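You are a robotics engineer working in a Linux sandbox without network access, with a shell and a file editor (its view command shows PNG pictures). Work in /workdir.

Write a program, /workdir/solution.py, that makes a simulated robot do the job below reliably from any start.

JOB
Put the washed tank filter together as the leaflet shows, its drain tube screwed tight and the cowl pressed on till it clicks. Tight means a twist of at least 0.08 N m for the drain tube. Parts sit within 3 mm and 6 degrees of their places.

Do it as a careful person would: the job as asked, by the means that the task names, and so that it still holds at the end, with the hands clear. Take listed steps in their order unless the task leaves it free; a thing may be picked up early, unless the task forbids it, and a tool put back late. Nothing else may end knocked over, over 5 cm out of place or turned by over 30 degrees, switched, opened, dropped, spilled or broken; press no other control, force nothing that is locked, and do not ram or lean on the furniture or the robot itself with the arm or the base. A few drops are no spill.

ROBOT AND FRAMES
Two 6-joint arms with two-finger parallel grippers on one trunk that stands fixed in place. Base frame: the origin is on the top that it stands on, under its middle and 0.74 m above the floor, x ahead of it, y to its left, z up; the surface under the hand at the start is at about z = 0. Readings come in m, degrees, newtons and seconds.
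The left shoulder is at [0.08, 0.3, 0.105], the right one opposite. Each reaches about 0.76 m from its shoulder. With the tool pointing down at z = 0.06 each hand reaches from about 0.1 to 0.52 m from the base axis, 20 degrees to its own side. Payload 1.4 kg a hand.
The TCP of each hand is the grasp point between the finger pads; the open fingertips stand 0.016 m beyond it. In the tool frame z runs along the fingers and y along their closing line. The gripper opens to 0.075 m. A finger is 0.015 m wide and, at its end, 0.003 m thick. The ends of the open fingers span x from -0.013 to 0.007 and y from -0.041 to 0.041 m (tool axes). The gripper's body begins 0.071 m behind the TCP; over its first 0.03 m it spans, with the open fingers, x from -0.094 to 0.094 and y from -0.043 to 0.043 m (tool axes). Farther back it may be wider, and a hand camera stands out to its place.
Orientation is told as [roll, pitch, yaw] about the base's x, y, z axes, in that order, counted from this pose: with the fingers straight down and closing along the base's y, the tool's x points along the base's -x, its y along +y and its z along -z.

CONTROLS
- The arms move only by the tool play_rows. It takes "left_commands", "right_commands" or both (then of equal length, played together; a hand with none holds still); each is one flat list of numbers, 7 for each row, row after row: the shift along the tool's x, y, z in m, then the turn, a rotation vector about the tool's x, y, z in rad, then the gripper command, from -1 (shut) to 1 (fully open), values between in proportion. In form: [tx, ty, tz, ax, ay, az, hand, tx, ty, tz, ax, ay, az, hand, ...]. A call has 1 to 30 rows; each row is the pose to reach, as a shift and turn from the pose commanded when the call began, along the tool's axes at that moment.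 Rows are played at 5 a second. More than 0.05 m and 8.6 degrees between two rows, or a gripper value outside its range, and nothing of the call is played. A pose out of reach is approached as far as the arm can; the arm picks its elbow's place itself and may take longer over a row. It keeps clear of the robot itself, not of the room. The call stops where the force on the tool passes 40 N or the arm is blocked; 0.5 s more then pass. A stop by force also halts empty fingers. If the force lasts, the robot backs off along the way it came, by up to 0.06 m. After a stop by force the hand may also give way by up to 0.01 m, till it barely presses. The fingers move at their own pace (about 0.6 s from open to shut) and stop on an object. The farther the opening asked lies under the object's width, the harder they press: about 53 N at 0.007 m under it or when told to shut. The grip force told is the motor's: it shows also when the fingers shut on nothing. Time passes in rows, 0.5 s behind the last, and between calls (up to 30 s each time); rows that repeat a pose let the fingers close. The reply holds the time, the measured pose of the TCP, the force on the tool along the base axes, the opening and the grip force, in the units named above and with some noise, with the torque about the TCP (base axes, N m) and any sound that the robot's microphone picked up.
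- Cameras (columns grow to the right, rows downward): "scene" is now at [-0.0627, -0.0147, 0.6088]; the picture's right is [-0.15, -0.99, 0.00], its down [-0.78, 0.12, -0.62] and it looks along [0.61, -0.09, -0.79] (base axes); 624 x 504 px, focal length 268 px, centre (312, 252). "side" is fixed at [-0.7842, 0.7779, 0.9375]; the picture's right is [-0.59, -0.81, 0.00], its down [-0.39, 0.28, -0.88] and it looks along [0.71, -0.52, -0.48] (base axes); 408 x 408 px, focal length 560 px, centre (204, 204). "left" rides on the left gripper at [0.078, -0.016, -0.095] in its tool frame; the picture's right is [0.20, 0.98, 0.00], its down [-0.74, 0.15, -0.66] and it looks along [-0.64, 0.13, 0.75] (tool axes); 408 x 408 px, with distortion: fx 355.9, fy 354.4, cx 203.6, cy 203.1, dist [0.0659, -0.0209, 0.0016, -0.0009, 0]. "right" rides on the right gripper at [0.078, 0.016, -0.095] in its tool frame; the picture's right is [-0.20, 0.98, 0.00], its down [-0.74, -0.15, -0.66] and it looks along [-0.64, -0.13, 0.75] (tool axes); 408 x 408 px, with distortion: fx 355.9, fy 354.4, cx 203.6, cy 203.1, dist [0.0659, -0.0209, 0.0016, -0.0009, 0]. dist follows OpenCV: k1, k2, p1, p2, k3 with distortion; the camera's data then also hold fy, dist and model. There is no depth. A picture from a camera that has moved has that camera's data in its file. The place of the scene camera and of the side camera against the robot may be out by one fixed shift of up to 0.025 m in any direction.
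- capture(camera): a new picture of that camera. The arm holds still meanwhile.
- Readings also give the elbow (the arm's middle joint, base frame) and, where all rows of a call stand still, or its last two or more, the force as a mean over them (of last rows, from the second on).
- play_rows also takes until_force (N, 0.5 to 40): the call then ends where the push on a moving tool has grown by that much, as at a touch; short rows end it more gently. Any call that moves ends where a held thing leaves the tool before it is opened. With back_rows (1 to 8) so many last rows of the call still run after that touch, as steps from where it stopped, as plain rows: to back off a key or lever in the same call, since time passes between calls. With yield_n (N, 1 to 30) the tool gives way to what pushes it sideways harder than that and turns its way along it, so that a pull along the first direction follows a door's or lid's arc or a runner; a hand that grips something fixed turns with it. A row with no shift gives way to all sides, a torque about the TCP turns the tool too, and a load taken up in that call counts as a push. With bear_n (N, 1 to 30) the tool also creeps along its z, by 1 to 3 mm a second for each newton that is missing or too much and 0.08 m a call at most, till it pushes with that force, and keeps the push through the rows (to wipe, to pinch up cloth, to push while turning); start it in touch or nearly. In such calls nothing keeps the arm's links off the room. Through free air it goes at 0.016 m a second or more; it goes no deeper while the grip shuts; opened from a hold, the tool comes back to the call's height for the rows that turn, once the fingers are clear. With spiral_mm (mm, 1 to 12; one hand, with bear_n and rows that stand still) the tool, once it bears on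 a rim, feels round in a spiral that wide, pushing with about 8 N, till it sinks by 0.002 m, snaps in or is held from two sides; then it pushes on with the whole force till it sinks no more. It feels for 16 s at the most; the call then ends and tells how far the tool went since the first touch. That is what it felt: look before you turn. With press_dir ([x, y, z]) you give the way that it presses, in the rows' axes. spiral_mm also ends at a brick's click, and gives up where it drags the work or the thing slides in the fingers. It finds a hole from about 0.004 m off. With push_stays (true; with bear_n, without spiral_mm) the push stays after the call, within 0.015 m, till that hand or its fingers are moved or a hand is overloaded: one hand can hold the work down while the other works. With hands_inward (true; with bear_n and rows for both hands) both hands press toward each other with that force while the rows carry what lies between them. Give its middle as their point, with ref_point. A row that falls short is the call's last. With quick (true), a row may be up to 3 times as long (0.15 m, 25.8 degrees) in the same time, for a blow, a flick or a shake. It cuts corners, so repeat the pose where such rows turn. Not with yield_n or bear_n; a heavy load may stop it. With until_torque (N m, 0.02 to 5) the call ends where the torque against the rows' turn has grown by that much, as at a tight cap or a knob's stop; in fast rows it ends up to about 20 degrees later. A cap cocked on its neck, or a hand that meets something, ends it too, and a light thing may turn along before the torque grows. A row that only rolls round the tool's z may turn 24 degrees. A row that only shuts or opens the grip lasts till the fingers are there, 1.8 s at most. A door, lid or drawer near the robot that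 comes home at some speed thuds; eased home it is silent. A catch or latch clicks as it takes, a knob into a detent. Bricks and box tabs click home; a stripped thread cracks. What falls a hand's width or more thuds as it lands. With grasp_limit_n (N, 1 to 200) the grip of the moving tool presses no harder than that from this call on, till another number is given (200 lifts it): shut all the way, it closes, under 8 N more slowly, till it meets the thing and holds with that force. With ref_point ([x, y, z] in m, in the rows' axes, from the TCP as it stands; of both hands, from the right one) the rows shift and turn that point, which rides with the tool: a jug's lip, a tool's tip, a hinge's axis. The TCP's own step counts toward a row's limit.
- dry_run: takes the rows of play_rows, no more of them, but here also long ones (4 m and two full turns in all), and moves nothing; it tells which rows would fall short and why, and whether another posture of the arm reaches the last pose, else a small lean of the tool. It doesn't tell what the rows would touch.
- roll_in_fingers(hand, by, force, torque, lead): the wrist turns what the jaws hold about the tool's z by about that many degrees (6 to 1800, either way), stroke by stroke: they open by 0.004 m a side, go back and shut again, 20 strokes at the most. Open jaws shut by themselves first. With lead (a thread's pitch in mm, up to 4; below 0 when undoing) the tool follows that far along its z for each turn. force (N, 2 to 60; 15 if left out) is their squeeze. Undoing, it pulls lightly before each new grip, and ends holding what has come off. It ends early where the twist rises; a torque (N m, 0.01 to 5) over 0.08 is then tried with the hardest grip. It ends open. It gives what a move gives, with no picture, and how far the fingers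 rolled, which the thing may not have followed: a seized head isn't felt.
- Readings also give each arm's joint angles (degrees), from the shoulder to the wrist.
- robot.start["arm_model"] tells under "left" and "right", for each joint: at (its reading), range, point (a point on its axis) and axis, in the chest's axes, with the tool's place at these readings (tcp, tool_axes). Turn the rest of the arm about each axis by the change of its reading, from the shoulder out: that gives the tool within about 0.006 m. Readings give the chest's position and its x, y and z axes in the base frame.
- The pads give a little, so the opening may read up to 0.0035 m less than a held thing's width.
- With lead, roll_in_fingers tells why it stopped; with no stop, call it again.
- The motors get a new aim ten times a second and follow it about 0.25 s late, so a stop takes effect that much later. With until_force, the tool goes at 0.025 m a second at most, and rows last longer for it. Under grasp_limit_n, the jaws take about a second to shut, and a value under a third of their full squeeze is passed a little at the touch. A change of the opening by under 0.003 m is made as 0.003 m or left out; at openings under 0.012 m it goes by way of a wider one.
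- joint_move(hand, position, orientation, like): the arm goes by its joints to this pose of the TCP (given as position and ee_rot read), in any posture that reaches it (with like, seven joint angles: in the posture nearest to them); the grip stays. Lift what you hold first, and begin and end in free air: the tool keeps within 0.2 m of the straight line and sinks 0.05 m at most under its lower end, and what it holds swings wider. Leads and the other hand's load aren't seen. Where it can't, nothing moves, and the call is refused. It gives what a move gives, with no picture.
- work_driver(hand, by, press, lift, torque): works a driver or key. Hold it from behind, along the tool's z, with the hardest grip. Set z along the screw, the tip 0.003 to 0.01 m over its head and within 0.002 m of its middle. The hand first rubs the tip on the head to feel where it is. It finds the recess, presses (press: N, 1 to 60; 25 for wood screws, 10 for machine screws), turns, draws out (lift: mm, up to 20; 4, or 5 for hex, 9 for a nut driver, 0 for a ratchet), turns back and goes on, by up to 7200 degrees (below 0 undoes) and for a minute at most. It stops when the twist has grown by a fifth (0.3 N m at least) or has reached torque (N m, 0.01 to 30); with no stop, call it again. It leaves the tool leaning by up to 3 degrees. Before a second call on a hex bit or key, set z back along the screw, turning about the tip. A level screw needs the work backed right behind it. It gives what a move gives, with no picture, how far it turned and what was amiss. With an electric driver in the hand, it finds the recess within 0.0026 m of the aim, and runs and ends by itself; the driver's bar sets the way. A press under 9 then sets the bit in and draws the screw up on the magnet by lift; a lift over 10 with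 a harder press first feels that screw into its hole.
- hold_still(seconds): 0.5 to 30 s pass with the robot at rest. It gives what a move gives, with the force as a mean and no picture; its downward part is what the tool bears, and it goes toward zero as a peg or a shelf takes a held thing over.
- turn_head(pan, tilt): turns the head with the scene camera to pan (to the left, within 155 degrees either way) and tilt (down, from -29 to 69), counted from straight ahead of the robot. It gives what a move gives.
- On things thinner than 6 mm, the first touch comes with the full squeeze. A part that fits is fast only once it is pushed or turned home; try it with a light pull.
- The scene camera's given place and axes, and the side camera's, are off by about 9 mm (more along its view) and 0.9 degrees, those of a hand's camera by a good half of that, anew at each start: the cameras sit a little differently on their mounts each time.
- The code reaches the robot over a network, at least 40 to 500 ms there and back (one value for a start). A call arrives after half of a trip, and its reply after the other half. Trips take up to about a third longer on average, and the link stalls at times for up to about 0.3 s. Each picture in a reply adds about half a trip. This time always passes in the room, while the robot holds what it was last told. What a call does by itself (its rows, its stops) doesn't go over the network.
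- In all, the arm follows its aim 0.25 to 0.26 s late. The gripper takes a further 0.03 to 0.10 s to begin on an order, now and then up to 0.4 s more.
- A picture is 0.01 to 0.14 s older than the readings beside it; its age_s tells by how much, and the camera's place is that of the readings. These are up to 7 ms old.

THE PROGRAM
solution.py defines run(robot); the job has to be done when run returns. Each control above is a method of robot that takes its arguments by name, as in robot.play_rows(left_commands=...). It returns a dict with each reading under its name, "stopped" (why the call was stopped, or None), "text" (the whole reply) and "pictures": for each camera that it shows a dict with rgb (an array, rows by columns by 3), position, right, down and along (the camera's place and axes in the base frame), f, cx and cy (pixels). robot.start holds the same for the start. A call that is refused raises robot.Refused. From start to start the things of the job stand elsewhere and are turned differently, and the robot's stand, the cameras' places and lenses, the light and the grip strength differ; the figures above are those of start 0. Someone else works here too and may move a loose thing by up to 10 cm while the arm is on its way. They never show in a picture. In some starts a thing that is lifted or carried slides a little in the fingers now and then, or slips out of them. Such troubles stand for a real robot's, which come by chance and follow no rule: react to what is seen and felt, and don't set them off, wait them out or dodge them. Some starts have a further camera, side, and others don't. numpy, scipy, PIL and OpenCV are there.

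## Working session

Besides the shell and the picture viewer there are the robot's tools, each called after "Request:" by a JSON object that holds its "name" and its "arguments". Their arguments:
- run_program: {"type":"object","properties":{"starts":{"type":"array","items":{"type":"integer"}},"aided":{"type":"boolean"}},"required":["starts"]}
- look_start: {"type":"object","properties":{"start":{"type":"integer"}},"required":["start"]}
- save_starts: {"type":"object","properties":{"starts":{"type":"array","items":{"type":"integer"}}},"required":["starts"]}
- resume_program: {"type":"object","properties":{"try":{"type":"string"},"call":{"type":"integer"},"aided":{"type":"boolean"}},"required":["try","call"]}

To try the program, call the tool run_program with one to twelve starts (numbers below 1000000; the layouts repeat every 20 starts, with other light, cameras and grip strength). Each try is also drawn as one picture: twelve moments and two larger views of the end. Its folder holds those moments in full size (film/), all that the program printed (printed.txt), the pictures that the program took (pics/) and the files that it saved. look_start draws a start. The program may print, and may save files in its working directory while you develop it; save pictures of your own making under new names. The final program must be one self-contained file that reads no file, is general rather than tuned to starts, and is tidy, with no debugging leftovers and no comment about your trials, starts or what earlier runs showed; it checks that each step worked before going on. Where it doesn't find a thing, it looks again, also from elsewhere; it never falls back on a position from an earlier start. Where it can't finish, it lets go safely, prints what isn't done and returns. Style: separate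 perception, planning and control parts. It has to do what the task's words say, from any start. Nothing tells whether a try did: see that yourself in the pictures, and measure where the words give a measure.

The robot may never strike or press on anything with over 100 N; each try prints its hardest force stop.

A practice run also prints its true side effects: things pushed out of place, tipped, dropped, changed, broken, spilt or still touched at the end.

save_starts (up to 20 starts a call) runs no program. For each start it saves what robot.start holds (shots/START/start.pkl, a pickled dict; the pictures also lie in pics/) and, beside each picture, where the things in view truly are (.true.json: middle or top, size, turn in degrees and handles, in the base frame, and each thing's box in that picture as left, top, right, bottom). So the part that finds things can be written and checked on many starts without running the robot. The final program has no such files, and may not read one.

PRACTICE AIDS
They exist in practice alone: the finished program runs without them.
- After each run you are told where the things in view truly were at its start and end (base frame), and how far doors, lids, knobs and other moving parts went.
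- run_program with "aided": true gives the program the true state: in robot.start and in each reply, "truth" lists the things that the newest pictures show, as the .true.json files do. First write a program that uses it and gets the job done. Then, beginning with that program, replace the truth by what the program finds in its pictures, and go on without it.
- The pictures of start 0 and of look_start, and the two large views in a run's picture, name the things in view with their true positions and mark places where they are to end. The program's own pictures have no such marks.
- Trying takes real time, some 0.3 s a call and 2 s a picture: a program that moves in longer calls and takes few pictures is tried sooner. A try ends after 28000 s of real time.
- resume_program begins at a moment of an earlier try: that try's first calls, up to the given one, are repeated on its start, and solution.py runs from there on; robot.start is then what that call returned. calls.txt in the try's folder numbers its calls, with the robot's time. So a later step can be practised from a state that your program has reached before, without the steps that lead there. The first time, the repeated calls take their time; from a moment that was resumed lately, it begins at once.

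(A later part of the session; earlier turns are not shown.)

```bash
cd /workdir && cat src/3_perception.py | sed -n 1,360p
```

```text
# ======================================================================================
# Perception: fitting a model to a picture
# ======================================================================================

def ramp(values, low, high):
    return np.clip((values - low) / (high - low), 0, 1)


def sample(image, pixels):
    """Interpolated image values at an array of pixels with two leading axes; zero outside."""
    return cv2.remap(image, np.ascontiguousarray(pixels, np.float32), None, cv2.INTER_LINEAR)


class Picture:
    """One camera picture with its lens, its colour classes and the directions of its edges."""

    def __init__(self, camera, data):
        self.camera = camera
        axes = Rotation.from_matrix(np.column_stack([data["right"], data["down"], data["along"]]))
        self.told = pose(data["position"], axes.as_matrix())
        self.focal = np.array([data["f"], data.get("fy", data["f"])])
        self.centre = np.array([data["cx"], data["cy"]])
        self.lens = list(data.get("dist", [0] * 5))
        self.rgb = cv2.GaussianBlur(self._balanced(np.asarray(data["rgb"], np.float32)), (0, 0), 0.6)
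        self.size = np.array(self.rgb.shape[1::-1])
        self.tints = self._tints()
        self.grain = self._grain()
        self.free = np.ones(self.rgb.shape[:2], np.float32)

    @staticmethod
    def _balanced(rgb):
        """The picture scaled so that the pale table and paper come out neutral, at 1."""
        pixels = rgb[::4, ::4].reshape(-1, 3)
        pale = pixels[pixels.min(1) >= np.percentile(pixels.min(1), 85)]
        white = np.median(pale, 0)
        return rgb / np.clip(white, max(0.75 * white.max(), 110), None)

    def _tints(self):
        red, green, blue = np.moveaxis(self.rgb, -1, 0)
        light = self.rgb.max(-1)
        scale = light + 0.08
        chroma = light - self.rgb.min(-1)
        cool = (blue - red) / scale
        dusky = ramp(cool, -0.18, 0.02) * ramp(light, 0.9, 0.7)
        return {RED: ramp((red - green) / (light + 0.02), 0.25, 0.45) * ramp((green - blue) / scale, 0.25, 0.15),
                YELLOW: ramp((np.minimum(red, green) - blue) / scale, 0.18, 0.36),
                BLUE: ramp(cool, 0.3, 0.55),
                BLACK: ramp(light, 0.5, 0.3) * ramp(chroma, 0.22, 0.12),
                GREY: ramp(chroma / scale, 0.55, 0.35) * np.maximum(dusky, ramp(cool, 0.03, 0.08)),
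                STEEL: ramp(cool, -0.4, -0.2)}

    def _grain(self):
        """Per pixel the cosine and sine of twice the edge's normal, shrunk where the edge is weak."""
        shade = np.sqrt(self.rgb + 0.02)
        dx, dy = (cv2.Scharr(shade, cv2.CV_32F, *order) / 32 for order in ((1, 0), (0, 1)))
        xx, yy, xy = (dx * dx).sum(-1), (dy * dy).sum(-1), (dx * dy).sum(-1)
        return np.dstack([xx - yy, 2 * xy]) / (xx + yy + 0.012 ** 2)[..., None]

    def changes_since(self, earlier):
        """A mask of where the picture differs from an earlier one of the same view."""
        contrast = cv2.GaussianBlur(np.abs(self.rgb - earlier.rgb).max(-1), (0, 0), 1.5)
        return self.free * cv2.dilate((contrast > 0.08).astype(np.float32), np.ones((3, 3)))

    def project(self, points):
        """Pixels of points in the camera's frame; those behind it land far outside."""
        depth = np.maximum(points[..., 2], 1 * MM)
        x, y = points[..., 0] / depth, points[..., 1] / depth
        k1, k2, p1, p2, k3 = self.lens
        square = np.minimum(x * x + y * y, 1.5)
        gain = 1 + square * (k1 + square * (k2 + square * k3))
        bent = [x * gain + p2 * square + np.clip(2 * x * (p1 * y + p2 * x), -0.1, 0.1),
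                y * gain + p1 * square + np.clip(2 * y * (p1 * y + p2 * x), -0.1, 0.1)]
        return np.stack(bent, -1) * self.focal + self.centre

    def draw(self, outline, frames):
        """Pixels of an outline at one or many poses, and its outward normals there."""
        pixels = self.project(apply(frames, outline.points))
        along = unit(self.project(apply(frames, outline.points + 0.1 * MM * outline.along)) - pixels)
        normals = along[..., ::-1] * [1, -1]
        outward = self.project(apply(frames, outline.points + 0.1 * MM * outline.outward)) - pixels
        return pixels, np.where((normals * outward).sum(-1, keepdims=True) < 0, -normals, normals)

    def cover(self, image, points, grow):
        """Blanks the convex hull of points (camera frame) in an image, grown by some pixels."""
        points = points[points[:, 2] > 10 * MM]
        if len(points) > 2:
            hull = cv2.convexHull(np.clip(self.project(points), -5000, 5000).round().astype(np.int32))
            cv2.fillConvexPoly(image, hull, 0)
            cv2.polylines(image, [hull], True, 0, 2 * grow)

    def tint_at(self, outline, pixels, blur=0):
        """For pixels of shape (many, points, 2): how much each has the colour of its outline point."""
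        values = np.zeros(pixels.shape[:2], np.float32)
        for tint in set(outline.tint) - {PLAIN}:
            image = cv2.GaussianBlur(self.tints[tint], (0, 0), blur) if blur else self.tints[tint]
            values[:, outline.tint == tint] = sample(image, pixels[:, outline.tint == tint])
        return values

    def agreement(self, pixels, normals, blur=0):
        """How well the picture's edges run across the normals, from -1 to 1."""
        grain = sample(cv2.GaussianBlur(self.grain, (0, 0), blur) if blur else self.grain, pixels)
        x, y = normals[..., 0], normals[..., 1]
        return grain[..., 0] * (x * x - y * y) + grain[..., 1] * 2 * x * y

    def rate(self, outline, frames, blur, free):
        """A rough score for many poses of an outline, forgiving of errors of about blur pixels."""
        pixels, normals = self.draw(outline, frames)
        probe = normals * (1 + blur)
        inside, outside = (self.tint_at(outline, pixels + side * probe, blur / 2) for side in (-1, 1))
        colour = outline.rim * (inside - 0.7 * outside)
        return (((1 + blur / 2) * self.agreement(pixels, normals, blur) + colour) * sample(free, pixels)).mean(1)

    def edges(self, outline, pixels, normals, reach):
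        """The likeliest edge within reach of each pixel: its offset along the normal, and a weight."""
        offsets = np.arange(-reach - 1, reach + 1.1, 0.5)
        line = pixels + offsets[:, None, None] * normals
        beside = normals[:, ::-1] * [1.2, -1.2]
        colours = sum(sample(self.rgb, line + side * beside) for side in (-1, 0, 1)) / 3
        strength = np.linalg.norm(colours[2:] - colours[:-2], axis=-1)
        tints = np.pad(self.tint_at(outline, line), ((2, 2), (0, 0)), "edge")
        fall = np.clip(tints[:-6] - tints[6:], 0, 1) * outline.rim
        before, middle, after = strength[:-2], strength[1:-1], strength[2:]
        offsets = offsets[2:-2, None]
        merit = ((middle >= before) & (middle > after) & (middle > 0.02)) * np.sqrt(middle) * (0.3 + fall[1:-1])
        merit = merit * np.exp(-0.5 * (offsets / (0.6 * reach)) ** 2)
        best = merit.argmax(0), np.arange(len(pixels))
        exact = offsets + 0.25 * (before - after) / np.minimum(before - 2 * middle + after, -1e-9)
        weight = (merit[best] > 0) * np.minimum(middle[best] / 0.08, 1)
        return np.where(weight > 0, exact[best], 0), weight * np.where(fall[1:-1][best] > 0.3, 1, min(1, 3 / reach) ** 2)


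Sighting = namedtuple("Sighting", "frame root pull quality count surprise")


class Matcher:
    """Fits one thing to one picture; all frames are in the camera's frame, others may hide the thing."""

    FEWEST_POINTS = 14
    DRAWS = np.random.default_rng(0).standard_normal((2000, 6)) * 1.4

    def __init__(self, picture, thing, others, free):
        self.picture, self.thing, self.others, self.free = picture, thing, others, free
        self.pixels_apart = 4 if picture.camera in HANDS else 2

    def outline(self, frame, others=()):
        eye = inverse(frame)[:3, 3]
        outline = self.thing.outline(eye, self.pixels_apart * np.linalg.norm(eye) / self.picture.focal[0])
        for other, place in others:
            inside = inverse(place)
            points = apply(inside @ frame, outline.points + 0.1 * MM * outline.outward)
            outline = outline.take(~other.hides(inside[:3, 3], points))
        return outline

    def in_view(self, outline, frame):
        pixels = self.picture.project(apply(frame, outline.points))
        framed = ((pixels > 4) & (pixels < self.picture.size - 5)).all(1)
        return outline.take(framed & (sample(self.free, pixels[None])[0] > 0.99) if framed.any() else framed)

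    def slopes(self, outline, frame, normals):
        """How far each outline point moves along its normal (pixels) as the frame is nudged."""
        points = apply(frame, outline.points)
        moved = self.picture.project(points + 1e-6 * np.eye(3)[:, None]) - self.picture.project(points)
        push = (moved * normals).sum(-1).T / 1e-6
        return np.c_[push, np.cross(points - frame[:3, 3], push)]

    def refine(self, frame, expected, cov, reach):
        """Pulls the outline onto the nearest edges. The seventh unknown is how much silhouettes bloom."""
        prior = np.pad(np.linalg.inv(cov), (0, 1))
        prior[6, 6] = 0.3 ** -2
        reaches = [r for r in (24, 16, 10, 7, 4.5) if r <= reach] + [3, 2.5, 2, 2]
        for count, reach in enumerate(reaches):
            if count % 3 == 0:
                outline = self.in_view(self.outline(frame, self.others), frame)
                if len(outline.points) < self.FEWEST_POINTS:
                    return None
            pixels, normals = self.picture.draw(outline, frame)
            offsets, weights = self.picture.edges(outline, pixels, normals, reach)
            slopes = np.c_[self.slopes(outline, frame, normals), outline.rim]
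            weights = weights / (reach / 4) ** 2 / max(2, len(offsets) / 60)
            drawn_back = prior @ np.r_[difference(expected, frame), 0]
            step = np.zeros(7)
            for width in (reach / 2, reach / 3, reach / 4):
                weighted = slopes.T * weights / (1 + ((offsets - slopes @ step) / width) ** 2) ** 2
                step = np.linalg.solve(weighted @ slopes + prior, weighted @ offsets + drawn_back)
            fitted, frame = frame, nudged(frame, step[:6])
        root, pull = self._evidence(weighted @ slopes + np.diag([0] * 6 + [prior[6, 6]]), weighted @ offsets)
        change = difference(frame, expected)
        return Sighting(frame, root, pull - root @ difference(frame, fitted), self.quality(outline, frame),
                        len(offsets), change @ prior[:6, :6] @ change)

    @staticmethod
    def _evidence(information, gradient):
        """The fit as six unit-noise equations root @ change = pull, none surer than the models are true."""
        share = information[:6, 6] / information[6, 6]
        gradient = gradient[:6] - share * gradient[6]
        information = information[:6, :6] - np.outer(share, information[6, :6])
        floor = np.r_[0.12 * MM, 0.12 * MM, 0.3 * MM, np.full(3, 0.15 * DEG)]
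        values, vectors = np.linalg.eigh(information * np.outer(floor, floor))
        values = np.maximum(values, 1e-9)
        root = (vectors * np.sqrt(values / (1 + values))).T / floor
        return root, vectors.T @ (gradient * floor) / np.sqrt(values * (1 + values))

    def quality(self, outline, frame):
        """Near 1 where the picture has an edge right on all the outline and the right colour inside it."""
        pixels, normals = self.picture.draw(outline, frame[None])
        offsets, weights = self.picture.edges(outline, pixels[0], normals[0], 2)
        hits = np.maximum(self.picture.agreement(pixels, normals)[0], 0) * (weights > 0) / (1 + (offsets / 1.0) ** 4)
        tinted = outline.rim & (outline.tint != PLAIN)
        wrong = 1 - self.picture.tint_at(outline, pixels - 2 * normals)[0, tinted]
        neighbours = (np.linalg.norm(pixels - pixels[0, :, None], axis=-1) < 0.4 * self.pixels_apart).sum(1) - 1
        edged = np.average(hits, weights=(0.5 + outline.rim) / np.maximum(neighbours, 1))
        return edged * ramp(wrong.sum() / (outline.rim.sum() + 10), 0.9, 0.4)

    def track(self, expected, cov):
        """The best fit near an expected pose, or None where too little of the thing is in view."""
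        cov = cov + spread(0.1, 0.05)
        outline = self.outline(expected, self.others)
        shown = self.in_view(outline, expected)
        if len(shown.points) < self.FEWEST_POINTS:
            return None
        slopes = self.slopes(shown, expected, self.picture.draw(shown, expected)[1])
        doubt = np.sqrt(((slopes @ cov) * slopes).sum(1).mean())
        if len(shown.points) < min(10 * doubt, 50):
            return None
        starts, reach = [expected], 3
        if doubt > 1:
            blur = np.clip(doubt / 6, 1, 4)
            draws = self.DRAWS[:int(100 * min(doubt, 20))]
            frames = nudged(expected, draws @ np.linalg.cholesky(cov).T)
            scores = self.picture.rate(outline.thinned(150), frames, blur, self.free)
            starts, reach = self.leaders(frames, scores * (1 - 0.004 * (draws ** 2).sum(1)), 3), min(2 * doubt, 5 * blur)
        return max(filter(None, (self.refine(start, expected, cov, reach) for start in starts)), key=self.merit, default=None)

    def reach(self, frame, spacing):
        """How many pixels a fit may have to go from a pose on a grid of this spacing."""
        return max(4, 2 * spacing * self.picture.focal[0] / frame[2, 3])

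    def search(self, frames, spacing, within):
        """The likeliest few of many poses that lie about spacing apart, by the edges within a mask."""
        pixels = self.picture.project(frames[:, :3, 3])
        frames = frames[((pixels > -20) & (pixels < self.picture.size + 20)).all(1)]
        if not len(frames):
            return []
        eyes = -np.einsum("nji,nj->ni", frames[:, :3, :3], frames[:, :3, 3])
        if isinstance(self.thing, Part):
            spin = about(2, np.arctan2(eyes[:, 1], eyes[:, 0]))
            frames, eyes = frames @ pose(rotation=spin), np.einsum("nji,nj->ni", spin, eyes)
        blur, free = self.reach(np.median(frames, 0), spacing) / 4, self.free * within
        aspects, scores = np.round(unit(eyes) * 4) @ [1, 10, 100], np.zeros(len(frames))
        for aspect in np.unique(aspects):
            alike = np.flatnonzero(aspects == aspect)
            outline = self.outline(frames[alike[len(alike) // 2]])
            for most, share in ((16, 0.1), (90, 1)):
                for batch in np.array_split(alike, len(alike) // 5000 + 1):
                    scores[batch] = self.picture.rate(outline.thinned(most), frames[batch], blur, free)
                alike = alike[np.argsort(-scores[alike])]
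                scores[alike[int(share * len(alike)) + 1:]] = -1
                alike = alike[:int(share * len(alike)) + 1]
        return self.leaders(frames, scores, 5)

    def leaders(self, frames, scores, count):
        """The best scoring poses that differ from each other in the picture."""
        frames, chosen = frames[np.argsort(-scores)[:300]], []
        marks = self.picture.project(apply(frames, [[0, 0, 0], [0, 0, 0.04]]))
        while len(frames) and len(chosen) < count:
            chosen.append(frames[0])
            apart = np.abs(marks - marks[0]).max((1, 2)) > 4
            frames, marks = frames[apart], marks[apart]
        return chosen

    def shows_enough(self, sighting):
        """Whether a fit rests on so much of the outline that it isn't just some edge."""
        return sighting.count > 0.5 * len(self.outline(sighting.frame, self.others).points)

    @staticmethod
    def merit(sighting):
        return sighting.quality * sighting.count ** 0.25 * (1 - 0.004 * sighting.surprise)


# ======================================================================================
# Perception: one estimate of the arms' errors, the cameras' mounts and the things' places
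# ======================================================================================

class Filter:
    """An iterated Kalman filter over named blocks. A frame_of maps rows of states to frames."""

    def __init__(self):
        self.mean, self.cov, self.blocks = np.zeros(0), np.zeros((0, 0)), {}

    def put(self, name, mean, cov):
        if name not in self.blocks:
            self.blocks[name] = slice(len(self.mean), len(self.mean) + len(mean))
            self.mean, self.cov = np.pad(self.mean, (0, len(mean))), np.pad(self.cov, (0, len(mean)))
        block = self.blocks[name]
        self.cov[block, :] = self.cov[:, block] = 0
        self.mean[block], self.cov[block, block] = mean, cov

    def get(self, name, states=None):
        return (self.mean if states is None else states)[..., self.blocks[name]]

    def loosen(self, name, cov):
        self.cov[self.blocks[name], self.blocks[name]] += cov

    def rewrite(self, name, mean, slope):
        """Replaces a block by a function of the state with this value and slope."""
        change = np.eye(len(self.mean))
        change[self.blocks[name]] = slope
        self.mean[self.blocks[name]], self.cov = mean, change @ self.cov @ change.T

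    def fade(self, name, keep, sigma):
        block = self.blocks[name]
        self.rewrite(name, keep * self.mean[block], keep[:, None] * np.eye(len(self.mean))[block])
        self.loosen(name, np.diag((1 - keep ** 2) * sigma ** 2))

    def linearise(self, frame_of, mean=None):
        size = len(self.mean)
        frames = frame_of((self.mean if mean is None else mean) + 1e-6 * np.eye(size + 1, size, -1))
        return frames[0], difference(frames[1:], frames[0]).T / 1e-6

    def predict(self, frame_of):
        frame, slope = self.linearise(frame_of)
        return frame, slope @ self.cov @ slope.T

    def absorb(self, frame_of, sighting):
        mean = self.mean
        for _ in range(3):
            frame, slope = self.linearise(frame_of, mean)
            slope = sighting.root @ slope
            gain = np.linalg.solve(slope @ self.cov @ slope.T + np.eye(6), slope @ self.cov).T
            miss = sighting.pull - sighting.root @ difference(frame, sighting.frame)
            mean = self.mean + gain @ (miss + slope @ (mean - self.mean))
        rest = np.eye(len(mean)) - gain @ slope
        self.mean, self.cov = mean, rest @ self.cov @ rest.T + gain @ gain.T


def read_pose(reply, hand):
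    rotation = Rotation.from_euler("xyz", reply[hand + "_ee_rot"], degrees=True).as_matrix()
    return pose(reply[hand + "_position"], rotation @ FINGERS_DOWN)


class World:
    """Where the hands, the cameras and the things truly are, as far as readings and pictures tell.

    Each known thing has a carrier that it moves with: a hand, the sump, or None for the table.
    """

    PLAY = np.array([0.12, 0.1, 0.12, 0.15, 0.15, 0.15]) * DEG
    BACKLASH = 0.2 * DEG

    def __init__(self, start):
        self.filter = Filter()
        self.arms = {hand: Kinematics(start, hand) for hand in HANDS}
        self.joints = {hand: self.arms[hand].solve(read_pose(start, hand))[0] for hand in HANDS}
        self.slack = dict.fromkeys(HANDS, 0.0)
        self.gaps, self.carriers, self.anchors, self.last_seen = {}, {}, {}, {}
        self.filter.put("scene", np.zeros(6), spread(18, 1.0))
        for hand in HANDS:
            self.filter.put((hand, "offset"), np.zeros(6), np.eye(6) * (2.2 * DEG) ** 2)
```

```bash
cd /workdir && cat src/3_perception.py | sed -n 361,701p
```

```text
            self.filter.put((hand, "sag"), np.zeros(3), np.eye(3) * (3 * DEG) ** 2)
            self.filter.put((hand, "backlash"), [self.BACKLASH], [[(0.1 * DEG) ** 2]])
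            self.filter.put((hand, "play"), np.zeros(6), np.diag(self.PLAY ** 2))
            self.filter.put((hand, "mount"), np.zeros(6), spread([3, 3, 7], 0.4, CAMERA_MOUNTS[hand][:3, :3]))
        self.read(start)

    def read(self, reply):
        """Takes in the readings; what was known of a joint's play fades as it moves."""
        for hand in HANDS:
            joints = self.arms[hand].solve(read_pose(reply, hand))[0]
            moved = joints - self.joints[hand]
            self.slack[hand] = np.clip(self.slack[hand] + moved[0] / self.BACKLASH, -1, 1)
            self.filter.fade((hand, "play"), np.exp(-np.abs(moved) / (4 * DEG)), self.PLAY)
            self.filter.loosen((hand, "offset"), np.eye(6) * np.linalg.norm(moved) * (0.1 * DEG) ** 2)
            self.joints[hand], self.gaps[hand] = joints, reply[hand + "_finger_gap"]

    def joint_error(self, hand, joints, slack, states=None):
        """True minus read joint angles: fixed offsets, sag under the arm's weight, backlash and play."""
        bones = self.arms[hand].skeleton(joints)
        levers = (bones[3, :2] - bones[:3, :2]) @ [np.cos(joints[0]), np.sin(joints[0])] - [0.25, 0.2, 0.02]
        error = self.filter.get((hand, "offset"), states) + self.filter.get((hand, "play"), states)
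        error[..., 1:4] += self.filter.get((hand, "sag"), states) * levers
        error[..., :1] -= self.filter.get((hand, "backlash"), states) * slack
        return error

    def true_joints(self, hand, states=None):
        return self.joints[hand] + self.joint_error(hand, self.joints[hand], self.slack[hand], states)

    def solve(self, hand, frames):
        """True joint angles for tool poses, and how far (rad) their readings stay from the arm's limits."""
        joints, margin = self.arms[hand].solve(frames)
        readings = joints - self.filter.get((hand, "offset"))
        return joints, np.where(margin > -1, self.arms[hand].margin(readings), -1.0)

    def tool(self, hand, states=None):
        return self.arms[hand].forward(self.true_joints(hand, states))

    def camera(self, picture, states=None):
        if picture.camera not in HANDS:
            return nudged(picture.told, self.filter.get("scene", states))
        mount = nudged(CAMERA_MOUNTS[picture.camera], self.filter.get((picture.camera, "mount"), states))
        return self.tool(picture.camera, states) @ mount

    def local(self, name, states=None):
        """A thing's frame in that of its carrier."""
        return nudged(self.anchors[name], self.filter.get(name, states))

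    def _carrier_frame(self, carrier, states):
        if carrier is None:
            return np.eye(4)
        return self.tool(carrier, states) if carrier in HANDS else self.frame(carrier, states)

    def frame(self, name, states=None):
        return self._carrier_frame(self.carriers[name], states) @ self.local(name, states)

    def middle(self, name):
        return apply(self.frame(name), UP * (PARTS[name].height / 2 if name in PARTS else 20 * MM))

    def knows(self, name):
        return name in self.carriers

    def holder(self, name):
        return self.carriers[name] if self.carriers.get(name) in HANDS else None

    def carried(self, carrier):
        return [name for name in self.carriers if self.carriers[name] == carrier]

    def stack(self):
        return ["sump", *self.carried("sump")]

    def place(self, name, frame, cov, carrier=None):
        self.anchors[name], self.carriers[name] = inverse(self._carrier_frame(carrier, None)) @ frame, carrier
        self.filter.put(name, np.zeros(6), cov)

    def forget(self, name):
        if self.knows(name):
            self.last_seen[name] = self.middle(name)
            del self.carriers[name]

    def hand_over(self, name, carrier):
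        def frame_of(states):
            return inverse(self._carrier_frame(carrier, states)) @ self.frame(name, states)

        self.anchors[name], slope = self.filter.linearise(frame_of)
        self.filter.rewrite(name, np.zeros(6), slope)
        self.carriers[name] = carrier

    def displace(self, name, shift):
        """Takes a thing to have slid on its carrier by a shift along the base's axes."""
        self.anchors[name] = shifted(self.anchors[name], shift @ self._carrier_frame(self.carriers[name], None)[:3, :3])

    def loosen(self, name, shift, swing):
        """Allows for a thing having moved by some mm and degrees along its carrier's axes, a held one about the pads."""
        lever = np.eye(6)
        if self.holder(name):
            lever[:3, 3:] = np.cross(np.eye(3), self.local(name)[:3, 3] - [0, 0, 10 * MM]).T
        self.filter.loosen(name, lever @ spread(shift, swing) @ lever.T)

    def jolt(self, name, slide, tip=0):
        """Allows for a thing having slid by some mm where it is; in the fingers it may also have tipped by some degrees."""
        if self.holder(name):
            self.loosen(name, [slide, 0.2 + slide / 8, slide], [0.4 + tip / 6, tip, 0.4 + tip / 6])
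        else:
            self.filter.loosen(name, resting_doubt(name, self.frame(name), slide, self.carriers[name] and "stacked"))

    def jolt_under_stack(self):
        """Allows for the sump lying a little beside the parts that are stacked on it."""
        riders = self.carried("sump")
        for rider in riders:
            self.hand_over(rider, None)
        self.loosen("sump", [2, 2, 0], [0, 0, 2])
        for rider in riders:
            self.hand_over(rider, "sump")

    def shake(self, hand, times=1):
        """Allows for the play in an arm's joints having been taken up by a contact."""
        self.filter.loosen((hand, "play"), np.diag((times * self.PLAY) ** 2))

    def support(self, points):
        """The height of the table, the board or the sump's plate under points."""
        heights = np.zeros(points.shape[:-1])
        for name in filter(self.knows, SLABS):
            heights[np.abs(apply(inverse(self.frame(name)), points)[..., :2]).max(-1) < SLABS[name].half] = SLABS[name].top
        return heights


ON_THE_STACK = ("stacked", "perched")


def stances_for(name):
    """The ways in which a thing may have come to rest."""
    if name not in PARTS:
        return ["upright"]
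    return ["upright", "lying", "leaning", *ON_THE_STACK] + ["inverted"] * (name not in ("seal", "tube"))


def stance_of(frame):
    return "upright" if frame[2, 2] > 0.7 else "inverted" if frame[2, 2] < -0.45 else "lying"


def resting_bodies(name, stance):
    """The frames that a part has in a stance, resting with its middle over the origin."""
    part = PARTS[name]
    leaning = np.array([70, 78, 100, 108] if name == "tube" else range(10, 90 if name == "seal" else 170, 22)) * DEG
    leans = {"upright": [0], "inverted": [np.pi], "lying": [np.pi / 2 - part.lying_slope], "leaning": leaning}[stance]
    return np.array([pose([-tipped[0, 2] * part.height / 2, 0, -(part.skin @ tipped[2]).min()], tipped)
                     for tipped in about(1, leans)])


def table_grid(world, middle, span, spacing):
    """Spots in a square of the table, as far as it lies before the leaflet and is not taken up by the robot's feet."""
    axes = [np.arange(at - span, at + span, spacing) for at in middle[:2]]
    spots = np.stack(np.meshgrid(*axes, [0.0]), -1).reshape(-1, 3)
    feet = [np.hypot(*(spots - foot)[:, :2].T) for foot in (HEAD_POST[0], *(arm.base for arm in world.arms.values()))]
    back = max((world.frame(name)[0, 3] + 0.145 for name in SLABS if world.knows(name)), default=np.inf)
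    return spots[(np.abs(spots - TABLE_MIDDLE) <= TABLE_SPAN).all(1) & (np.min(feet, 0) > 0.09) & (spots[:, 0] < back)]


def resting_poses(world, name, stance, spots, spacing):
    """The poses in which a thing may rest on some spots.

    It is 'upright', 'lying' or 'inverted' on the table or 'leaning' on an edge there, or else 'stacked' on the sump's
    axis or 'perched' on the stack's rim.
    """
    if name not in PARTS:
        return pose(spots[:, None], about(2, np.arange(-45, 45, 5) * DEG)).reshape(-1, 4, 4)
    size = max(PARTS[name].height, PARTS[name].radius)
    headings = [0.0] if stance in ("upright", "inverted") else np.arange(0, 2 * np.pi, 2.5 * spacing / size)
    if stance in ON_THE_STACK:
        (low, high, lean), axis = STACK_RESTS[name], world.frame("sump")[:3, 3]
        spots = spots[np.linalg.norm(spots - axis, axis=1) < 25 * MM] + high * MM * UP
        if stance == "stacked" and len(spots):
            return pose(axis + np.outer(np.arange(low, high, 2) * MM, UP))
        bodies = pose(rotation=about(1, np.arange(3, lean, 8) * DEG))
    else:
        spots, bodies = spots + np.outer(world.support(spots), UP), resting_bodies(name, stance)
    return (pose(spots[:, None, None], about(2, headings)[:, None]) @ bodies).reshape(-1, 4, 4)


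def resting_doubt(name, frame, sideways, stance=None):
    """How well a resting thing's pose is known when its place is known to some mm. A perched or leaning one may lean any way."""
    if name not in PARTS:
        return spread([sideways, sideways, 0.2], [0.1, 0.1, 4])
    if stance == "stacked":
        return spread([1.5, 1.5, 3], 1.5)
    if stance in ("perched", "leaning"):
        return spread([sideways, sideways, 5], 8)
    if stance_of(frame) == "lying":
        return spread([sideways, sideways, 3], [2.5, 2.5, 6])
    lean = 1.5 if name == "tube" and frame[2, 3] > 12 * MM else 0.4
    return spread([sideways, sideways, 0.3], [lean, lean, 0.1])


class Eyes:
    """Reads pictures into the world's estimate. A fit's quality tells whether a thing is there."""

    NO_TRACE, GONE, GOOD, FAIR, SURE = 0.15, 0.25, 0.4, 0.5, 0.8

    def __init__(self, world):
        self.world = world

    def open(self, camera, data):
        """A picture in which what the robot itself covers is marked."""
        picture, world = Picture(camera, data), self.world
        to_camera = inverse(world.camera(picture))
        for hand in HANDS:
            fingers, body = gripper_blocks(hand, world.gaps[hand])
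            for block in (*fingers, *body[:1 if hand == camera else None]):
                picture.cover(picture.free, apply(to_camera @ world.tool(hand), block), 3)
            middles, radii = arm_balls(world.arms[hand], world.true_joints(hand))
            ring = about(2, np.arange(8) * 45 * DEG)[:, :, 0]
            balls = apply(to_camera, middles)[:, None] + 0.8 * radii[:, None, None] * ring
            for pair in zip(balls, balls[1:]) if hand != camera else ():
                picture.cover(picture.free, np.concatenate(pair), 1)
        return picture

    def calibrate(self, hand, data):
        """Learns from the open fingers' silhouette where the camera sits on its hand."""
        picture, world = Picture(hand, data), self.world
        picture.free[int(0.85 * picture.size[1]):] = 0

        def frame_of(states):
            return inverse(world.camera(picture, states)) @ world.tool(hand, states)

        matcher = Matcher(picture, Thing(Fingers(world.gaps[hand])), [], picture.free)
        self._accept(frame_of, matcher.track(*world.filter.predict(frame_of)))

    def _accept(self, frame_of, sighting):
        good = sighting is not None and sighting.quality > self.GOOD and sighting.surprise < 60
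        if good:
            self.world.filter.absorb(frame_of, sighting)
        return good

    def _matcher(self, picture, name, free, riders=()):
        """A matcher for a thing, taken as one with the parts named as its riders."""
        world, to_camera = self.world, inverse(self.world.camera(picture))
        others = [(THINGS[other], to_camera @ world.frame(other)) for other in world.carriers.keys() - {name, *riders}]
        shapes = [PARTS[rider].shapes[0].moved_to(world.local(rider)[:3, 3]) for rider in riders]
        return Matcher(picture, Thing(*THINGS[name].shapes, *shapes) if riders else THINGS[name], others, free)

    def _frame_of(self, picture, name):
        return lambda states: inverse(self.world.camera(picture, states)) @ self.world.frame(name, states)

    def follow(self, picture):
        """Tracks all things and gives their qualities; those that the picture can't judge are left out."""
        def plainness(name):
            matcher, frame = self._matcher(picture, name, picture.free), self._frame_of(picture, name)(None)
            shown = matcher.in_view(matcher.outline(frame, matcher.others), frame)
            return len(shown.points) + 3 * np.isin(shown.tint, (RED, YELLOW, BLUE)).sum()

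        names = [name for name in self.world.carriers if picture.camera in HANDS or not self.world.holder(name)]
        qualities = {}
        for name in sorted(names, key=plainness, reverse=True):
            seen = {other for other, quality in qualities.items() if quality > self.GOOD and not self.world.holder(other)}
            quality = self._track(picture, name, seen)
            if quality is not None:
                qualities[name] = quality
        return qualities

    def _track(self, picture, name, seen):
        """Fits the thing where expected, and also as if it or the arm had been jolted, given what is seen already."""
        world, frame_of = self.world, self._frame_of(picture, name)
        matcher = self._matcher(picture, name, picture.free)
        sighting = matcher.track(*world.filter.predict(frame_of))
        quality, calm = sighting.quality if sighting else 0, world.filter.cov.copy()
        base = "sump" if name in world.stack() else name
        pinned = base == "sump" and seen.intersection(world.stack())
        for slide, tip, enough in ((5, 8, self.SURE), (12, 1, self.FAIR if world.holder(name) else 0)):
            if quality >= enough:
                break
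            kept, world.filter.cov = world.filter.cov, calm.copy()
            if name != "sump":
                world.jolt(name, slide, tip)
            if base == "sump" and quality < self.GOOD and not pinned:
                world.jolt("sump", slide)
            elif name == "sump" and quality < self.GOOD:
                world.jolt_under_stack()
            if picture.camera in HANDS and not seen and not world.holder(name):
                world.shake(picture.camera, 4)
            wider = matcher.track(*world.filter.predict(frame_of))
            if wider and wider.count > 40 and wider.quality > max(self.GOOD, quality + (0.2 if name == "sump" else 0.1)):
                sighting, quality = wider, wider.quality
                if wider.surprise > 12 and not (pinned or world.holder(name)):
                    world.jolt(base, 50)
            else:
                world.filter.cov = kept
        if self._accept(frame_of, sighting):
            return sighting.quality
        return min(quality, self.GOOD) if sighting and sighting.count > 50 else None

    def _unexplained(self, picture, name, stance):
        """A mask that leaves out the other things, as far as they might pass for a thing in this stance."""
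        world, free = self.world, picture.free.copy()
        blanks = [(other, PARTS[other].skin) for other in world.carried(None) if other in PARTS]
        if world.knows("sump") and name in PARTS and stance not in ON_THE_STACK:
            blanks += [("sump", WALL.skin()), *((other, PARTS[other].skin) for other in world.carried("sump"))]
        if stance in ("lying", "leaning"):
            blanks += [(other, strip) for other in SLABS if world.knows(other) for strip in SLABS[other].borders()]
        for other, points in blanks:
            if other != name:
                grow = 2 if picture.camera in HANDS else 1
                picture.cover(free, apply(inverse(world.camera(picture)) @ world.frame(other), points), grow)
        return free

    def _spots(self, picture, middle, span, spacing, within):
        """Spots in a square of the table from which a thing might reach into a mask of the picture."""
        spots = table_grid(self.world, middle, span, spacing)
        pixels = picture.project(apply(inverse(self.world.camera(picture)), spots + 20 * MM * UP))
        framed = ((pixels > -picture.size / 4) & (pixels < 1.25 * picture.size)).all(1)
        columns, rows = np.clip(pixels, 0, picture.size - 1).astype(int).T
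        return spots[framed & (cv2.dilate(within, np.ones((5, 5)))[rows, columns] > 0)]

    def find(self, picture, name, stances, middle, span, least=GOOD, since=None, ruled_out=()):
        """Searches a square of the table for a thing, whatever was believed of it before. Gives the quality, or 0.

        Given an earlier picture of the same view, only what has changed since then is searched.
        """
        world = self.world
        camera, doubt = world.filter.predict(lambda states: world.camera(picture, states))
        to_camera, spacing = inverse(camera), 4 * MM if name in PARTS else 6 * MM
        swing, vague = np.kron(np.eye(2), to_camera[:3, :3]), spread(1, 0.3) if world.knows("board") else doubt
        within = picture.changes_since(since) if since else np.ones_like(picture.free)
        spots = self._spots(picture, middle, span, spacing, within)
        for spot in ruled_out:
            spots = spots[np.hypot(*(spots - spot)[:, :2].T) > 40 * MM]
        fits = []
        for stance in stances:
            matcher = self._matcher(picture, name, self._unexplained(picture, name, stance), world.carried(name))
            for patch in [spots] if stance in ON_THE_STACK else np.array_split(spots, len(spots) // 3000 + 1):
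                for start in matcher.search(to_camera @ resting_poses(world, name, stance, patch, spacing), spacing, within):
                    cov = resting_doubt(name, camera @ start, 6, stance) + vague
                    sighting = matcher.refine(start, start, swing @ cov @ swing.T, matcher.reach(start, spacing))
                    if sighting and sighting.quality > least and matcher.shows_enough(sighting):
                        odds = 0.85 if stance in ("perched", "leaning") else 1
                        fits.append((odds * Matcher.merit(sighting), sighting, camera @ start, stance))
        if not fits:
            return 0
        _, sighting, rest, stance = max(fits, key=lambda fit: fit[0])
        world.place(name, rest, resting_doubt(name, rest, 40, stance), "sump" if stance == "stacked" else None)
        world.filter.absorb(self._frame_of(picture, name), sighting)
        return sighting.quality
```

```bash
cd /workdir && cat src/5_control.py; cat tools/vq.py
```

```text
# ======================================================================================
# Control
# ======================================================================================

class Arm:
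    """Moves one soft arm so that its tool truly gets where it should."""

    TRAVEL_ROW, LONGEST_ROW = (28 * MM, 7 * DEG), (46 * MM, 8.2 * DEG)
    FRICTION, SCATTER, LOST = 0.25 * DEG, 0.14 * DEG, 3 * DEG

    def __init__(self, robot, world, hand):
        self.robot, self.world, self.hand = robot, world, hand
        self.kinematics = world.arms[hand]
        self.grip, self.pinch, self.heard_click, self.reply = 1.0, None, False, robot.start
        self._lose_aim()

    @property
    def tool(self):
        return self.world.tool(self.hand)

    @property
    def gap(self):
        return self.world.gaps[self.hand]

    @property
    def fingertips(self):
        return apply(self.tool, [0, 0, FINGERTIP])

    @property
    def twist(self):
        """The torque with which something resists a clockwise turn of the tool about the vertical."""
        return self.reply[self.hand + "_wrist_torque"][2]

    def _lose_aim(self):
        """The aim is the reading at which the arm would rest without friction or contact."""
        self.aim, self.aim_doubt = self.world.joints[self.hand].copy(), (2 * self.FRICTION) ** 2

    def _learn_aim(self, moved):
        self.aim_doubt += (0.04 * DEG) ** 2 + (0.005 * moved) ** 2
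        gain = self.aim_doubt / (self.aim_doubt + self.SCATTER ** 2)
        self.aim = self.aim + gain * (self.world.joints[self.hand] - self.aim)
        self.aim_doubt *= 1 - gain

    def _pace(self, path):
        """How far the tool shifts and turns between rows of joint angles."""
        frames = self.kinematics.forward(path)
        return np.linalg.norm(difference(frames[1:], frames[:-1]).reshape(-1, 2, 3), axis=-1)

    def _play(self, aims, **options):
        """Plays aims, in as many rows and calls as that takes. True if they ran to their end."""
        path = np.array([self.aim, *aims])
        counts = (self._pace(path) / self.LONGEST_ROW).max(1).astype(int) + 1
        aims = np.concatenate([np.linspace(a, b, count + 1)[1:] for a, b, count in zip(path, path[1:], counts)])
        return all(self._call(aims[i:i + 30], **options) for i in range(0, len(aims), 30))

    def _call(self, aims, **options):
        steps = inverse(self.kinematics.forward(self.aim)) @ self.kinematics.forward(aims)
        rows = np.c_[difference(steps, np.eye(4)), np.full(len(aims), self.grip)]
        self.reply = self.robot.play_rows(**{self.hand + "_commands": rows.ravel().tolist()}, **options)
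        self.world.read(self.reply)
        self.heard_click |= any(sound in (self.reply.get("heard") or "") for sound in ("snap", "click"))
        stopped, short = self.reply["stopped"] or "", re.search(r"out of reach.*?row (\d+)", self.reply["text"])
        if stopped:
            self._lose_aim()
        elif short:
            self.aim, self.aim_doubt = np.array([self.aim, *aims][int(short[1]) - 1]), self.LOST ** 2
        else:
            self.aim = np.array(aims[-1])
        if self.pinch is not None and ("left the tool" in stopped or self.gap < self.pinch - 6 * MM):
            self.pinch = None
            raise StepFailed("the part slipped out of the fingers")
        return not (stopped or short)

    def _aims(self, postures):
        """The readings at which the arm truly has these postures."""
        world, hand = self.world, self.hand
        turning = np.diff([world.true_joints(hand)[0], *(posture[0] for posture in postures)])
        slack, aims = world.slack[hand], []
        for posture, change in zip(postures, turning):
            slack = np.clip(slack + change / (0.02 * DEG), -1, 1)
            reading = posture - world.joint_error(hand, posture, slack)
            aims.append(posture - world.joint_error(hand, reading, slack))
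        return np.array(aims)

    def _follow(self, postures, free=True, push=0.0, **options):
        """Passes through true postures. Each joint is led by its friction, and twice that just before the end.

        A free move must not be stopped; one in contact tells whether it ran to its end.
        """
        start, aims = self.world.joints[self.hand], self._aims(postures)
        leads = np.clip(np.diff([start, *aims], axis=0) * len(aims) / (0.08 * DEG), -1, 1) * self.FRICTION
        rows = np.array([*(aims + leads)[:-1], aims[-1] + 2 * leads[-1], aims[-1]])
        arrived = self._play(self.kinematics.loaded(rows, push), **options)
        if free:
            self._learn_aim(np.linalg.norm(aims[-1] - start))
        if free and not arrived:
            raise StepFailed(f"the {self.hand} arm was {self.reply['stopped'] or 'at the end of its reach'}")
        return arrived

    def _posture(self, goal):
        joints, margin = self.world.solve(self.hand, goal)
        if np.min(margin) < -3 * DEG:
            raise StepFailed("a pose is out of the arm's reach")
        return joints

    def travel(self, goal):
        """Goes to a pose by a clear way."""
        world, load = self.world, self.world.carried(self.hand)
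        room = Room(world, self.hand, self.gap, *load, carrying=bool(load),
                    other_posture=world.true_joints(other_hand(self.hand)))
        for posture in room.route(world.true_joints(self.hand), self._posture(goal)):
            start = world.true_joints(self.hand)
            count = int(20 * (self._pace(np.linspace(start, posture, 21)) / self.TRAVEL_ROW).max()) + 2
            shares = np.r_[np.arange(count - 1) + 0.6, count - 1] / (count - 1)
            self._follow(start + np.outer(shares, posture - start))

    def move(self, goal, step=8 * MM, free=True):
        """Goes straight to a pose."""
        change = difference(goal, self.tool)
        count = int(max(np.linalg.norm(change[:3]) / step, np.linalg.norm(change[3:]) / (4 * DEG))) + 1
        self._follow(self._posture(between(self.tool, goal, np.arange(1, count + 1) / count)), free)

    def move_within_reach(self, goal):
        """Goes straight towards a pose, as far as the joints allow."""
        way = between(self.tool, goal, np.linspace(0, 1, 9))
        margins = self.world.solve(self.hand, way)[1]
        self.move(way[np.cumprod(margins >= min(margins[0], 2 * DEG)).sum() - 1])

    def settle(self, goal, point=(0, 0, FINGERTIP), across=0.45 * MM, along=1.2 * MM):
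        """Nudges the tool against its joints' friction until a point that rides with it is in place."""
        misses = []
        for leeway in np.linspace(1, 2, 8):
            misses.append(apply(goal, point) - apply(self.tool, point))
            swing = np.linalg.norm(difference(goal, self.tool)[3:])
            if np.hypot(*misses[-1][:2]) < leeway * across and abs(misses[-1][2]) < leeway * along and swing < 1.2 * DEG:
                return
            if len(misses) > 3 and np.linalg.norm(np.mean(misses[-3:], 0)) > 3.5 * MM:
                self.aim_doubt = self.LOST ** 2
                raise StepFailed(f"something holds the {self.hand} hand back")
            self.move(goal)

    def press(self, goal, force):
        """Bears down on a pose with about this force, then takes the load off."""
        loaded = self.kinematics.loaded(self._aims([self._posture(goal)]), force)[0]
        self._play([*np.linspace(self.aim, loaded, int(force / 3) + 4)[1:], loaded, loaded, loaded])
        self._play(np.linspace(self.aim, self.world.joints[self.hand], 4)[1:])
        self.world.shake(self.hand)

    def swing(self, axis, tool, end, push=None, **options):
        """Takes a tool pose, given in a frame, round that frame's z axis from where it is to an angle.

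        With a push the tool is in contact; then the result tells whether the turn ran to its end.
        """
        start = difference(inverse(axis) @ self.tool, tool)[5]
        angles = np.linspace(start, end, int(abs(end - start) / (7 * DEG)) + 2)[1:]
        postures = self._posture(axis @ spun(angles) @ tool)
        return self._follow(postures, push is None, push or 0.0, **options)

    def open(self, gap):
        self.pinch, self.grip = None, 2 * min(gap, FULL_GAP) / FULL_GAP - 1
        self._play([self.aim] * 2)

    def grasp(self, width, force):
        """Shuts the fingers and checks that they meet something of this width."""
        self.pinch, self.grip = None, -1.0
        self._play([self.aim] * 3, grasp_limit_n=force)
        if abs(self.gap + 1 * MM - width) > 4 * MM:
            raise StepFailed(f"the fingers shut to {self.gap / MM:.0f} mm on a part of {width / MM:.0f} mm")
        self.pinch = self.gap


class Scout:
    """Aims the cameras to keep the world's estimate true, and finds what has gone astray."""

    NEARBY = 0.13
    SURVEY = [np.array([x, y, 0]) for x in (0.2, 0.42) for y in (-0.4, -0.2, 0, 0.2, 0.4)]

    def __init__(self, robot, world, arms):
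        self.robot, self.world, self.arms, self.eyes = robot, world, arms, Eyes(world)
        self.oriented, self.picture, self.first_overview = set(), None, None

    def is_parked(self, hand):
        return np.linalg.norm(difference(parking_pose(self.world, hand), self.arms[hand].tool)[:3]) < 40 * MM

    def park(self, *hands):
        for hand in hands:
            if not self.is_parked(hand):
                self.arms[hand].travel(parking_pose(self.world, hand))

    def use(self, hand):
        """Clears the other arm away. The first time, the hand gets its bearings from a safe height."""
        self.park(other_hand(hand))
        if hand not in self.oriented:
            self.oriented.add(hand)
            for name in filter(self.world.knows, ("sump", "board") if hand == "left" else ("board", "sump")):
                self.view(self.world.middle(name), 0.27, hands=[hand])
        return self.arms[hand]

    def look(self, camera):
        """Follows all things in a new picture and gives their qualities. One that has left its place is sought nearby."""
        world = self.world
        self.picture = self.eyes.open(camera, self.robot.capture(camera=camera)["pictures"][camera])
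        qualities = self.eyes.follow(self.picture)
        for name in world.carried(None):
            if name in qualities and max(qualities.get(member, 0) for member in (name, *world.carried(name))) <= Eyes.GOOD:
                stance, least = stance_of(world.frame(name)), max(Eyes.GOOD, qualities[name] + 0.2)
                found = self.eyes.find(self.picture, name, [stance], world.middle(name), self.NEARBY, least)
                qualities[name] = max(qualities[name], found)
        for name in sorted(world.carried("sump"), key=lambda name: world.middle(name)[2])[-1:]:
            if camera in HANDS and qualities.get(name, 1) < Eyes.FAIR:
                least = max(Eyes.FAIR, qualities[name] + 0.15)
                found = self.eyes.find(self.picture, name, ["stacked"], world.middle(name), 10 * MM, least)
                qualities[name] = max(qualities[name], found)
        return qualities

    def watch(self, camera, *groups, least=Eyes.GONE):
        """Looks, and fails if a group of things that belong together has moved or doesn't show where it should."""
        frames = [self.world.frame(names[0]) for names in groups]
        qualities = self.look(camera)
        for names, before in zip(groups, frames):
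            rated = {name: qualities[name] for name in names if name in qualities} or {names[0]: Eyes.GOOD}
            shift, swing = np.linalg.norm(difference(unspun(self.world.frame(names[0]), before), before).reshape(2, 3), axis=1)
            moved = not self.world.holder(names[0]) and (shift > 15 * MM or swing > 15 * DEG)
            if moved or max(rated.values()) <= least or min(rated.values()) < Eyes.NO_TRACE:
                raise StepFailed(f"the {names[0] if moved else min(rated, key=rated.get)} is not where it was")

    def view(self, spot, distance, bearing=0.0, hands=HANDS):
        """Looks at a spot with the nearest empty hand that can get there, or else from the head."""
        for hand in sorted(hands, key=lambda hand: reach_cost(self.world, hand, pose(spot))):
            tool = None if self.world.carried(hand) else plan_view(self.world, hand, spot, distance, bearing)
            if tool is not None:
                arm = self.use(hand)
                with contextlib.suppress(StepFailed):
                    arm.travel(tool)
                    return self.look(hand)
        return self.overview()

    def overview(self):
        self.park(*HANDS)
        return self.look("scene")

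    def take_stock(self):
        """Finds the things as they are laid out."""
        world = self.world
        for hand in HANDS:
            self.eyes.calibrate(hand, self.robot.start["pictures"][hand])
        self.robot.turn_head(pan=3, tilt=56)
        self.overview()
        self.first_overview = self.picture
        for name in THINGS:
            searches = [(["upright"], TABLE_MIDDLE, 0.4)]
            if name == "tube" and world.knows("board"):
                searches = [(["upright"], apply(world.frame("board"), HOLDER.at), 10 * MM),
                            (["lying"], world.middle("board"), self.NEARBY)]
            elif name in PARTS and world.knows("board"):
                searches = [(["upright"], world.middle("board"), self.NEARBY)]
            any(self.eyes.find(self.picture, name, *search) for search in searches)

    def locate(self, name):
        """Makes sure of a thing: where it is thought to be, else from the head, else with the hands' cameras."""
        world, mistaken = self.world, []
        last = world.middle(name) if world.knows(name) else world.last_seen.get(name, TABLE_MIDDLE)
        survey = [last * [1, 1, 0], *sorted(self.SURVEY, key=lambda spot: np.linalg.norm(spot - last))]
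        searches = [(TABLE_MIDDLE, max(TABLE_SPAN), self.first_overview)] * 3 + [(last, self.NEARBY, None)]
        searches += [(spot, 0.2, None) for spot in survey]
        found = world.knows(name)
        while not (found and self._inspect(name)):
            if not searches:
                raise ThingLost(f"the {name} can't be found")
            from_head = len(searches) > len(survey)
            spot, span, since = searches.pop(0)
            if name in PARTS:
                world.forget(name)
            self.overview() if from_head else self.view(spot, 0.32)
            found = self.eyes.find(self.picture, name, stances_for(name), spot, span, since=since, ruled_out=mistaken * from_head)
            mistaken += [world.middle(name)] if found else []
        if name in PARTS and np.linalg.norm((world.frame(name) - world.frame("sump"))[:2, 3]) < 15 * MM:
            world.hand_over(name, "sump")

    def _inspect(self, name):
        """Whether close looks from two sides agree on a thing's place."""
        world, distance = self.world, 0.2 if name in PARTS else 0.3
        self.view(world.middle(name), distance)
        if self.picture.camera not in HANDS:
            return False
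        if not self.eyes.find(self.picture, name, stances_for(name), world.middle(name), 40 * MM, least=Eyes.FAIR):
            return False
        middle = world.middle(name)
        quality = self.view(middle, distance, 50 * DEG).get(name, 0)
        return quality > Eyes.GOOD and np.linalg.norm(world.middle(name) - middle) < 15 * MM
import cv2,numpy as np,sys,glob
# vq.py cols width run:n[f][c] ...  first overlay at or after call n (f: the find one; s: scene, cropped; h: a hand's)
cols=int(sys.argv[1]); W=int(sys.argv[2]); ims=[]
for a in sys.argv[3:]:
    run,n=a.split(':'); run=sorted(glob.glob(f"/workdir/runs/{run}*"))[0]; k=int(n.rstrip('fsh'))
    fs=[f for f in sorted(glob.glob(run+'/v*.jpg')) if int(f.split('/')[-1][1:4])>=k and ('f' in n)==f.endswith('_f.jpg') and ('s' not in n or 'scene' in f) and ('h' not in n or 'scene' not in f)]
    f=fs[0]; im=cv2.imread(f)
    if 'scene' in f: im=im[130:490,190:550]
    im=cv2.resize(im,(W,W),interpolation=cv2.INTER_AREA if im.shape[0]>W else cv2.INTER_CUBIC); cv2.putText(im,run[-2:]+':'+f.split('/')[-1][1:-4],(4,16),0,.55,(0,0,255),2); ims.append(im)
while len(ims)%cols: ims.append(ims[0]*0)
cv2.imwrite('/tmp/s.png',np.vstack([np.hstack(ims[i:i+cols]) for i in range(0,len(ims),cols)]))
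```

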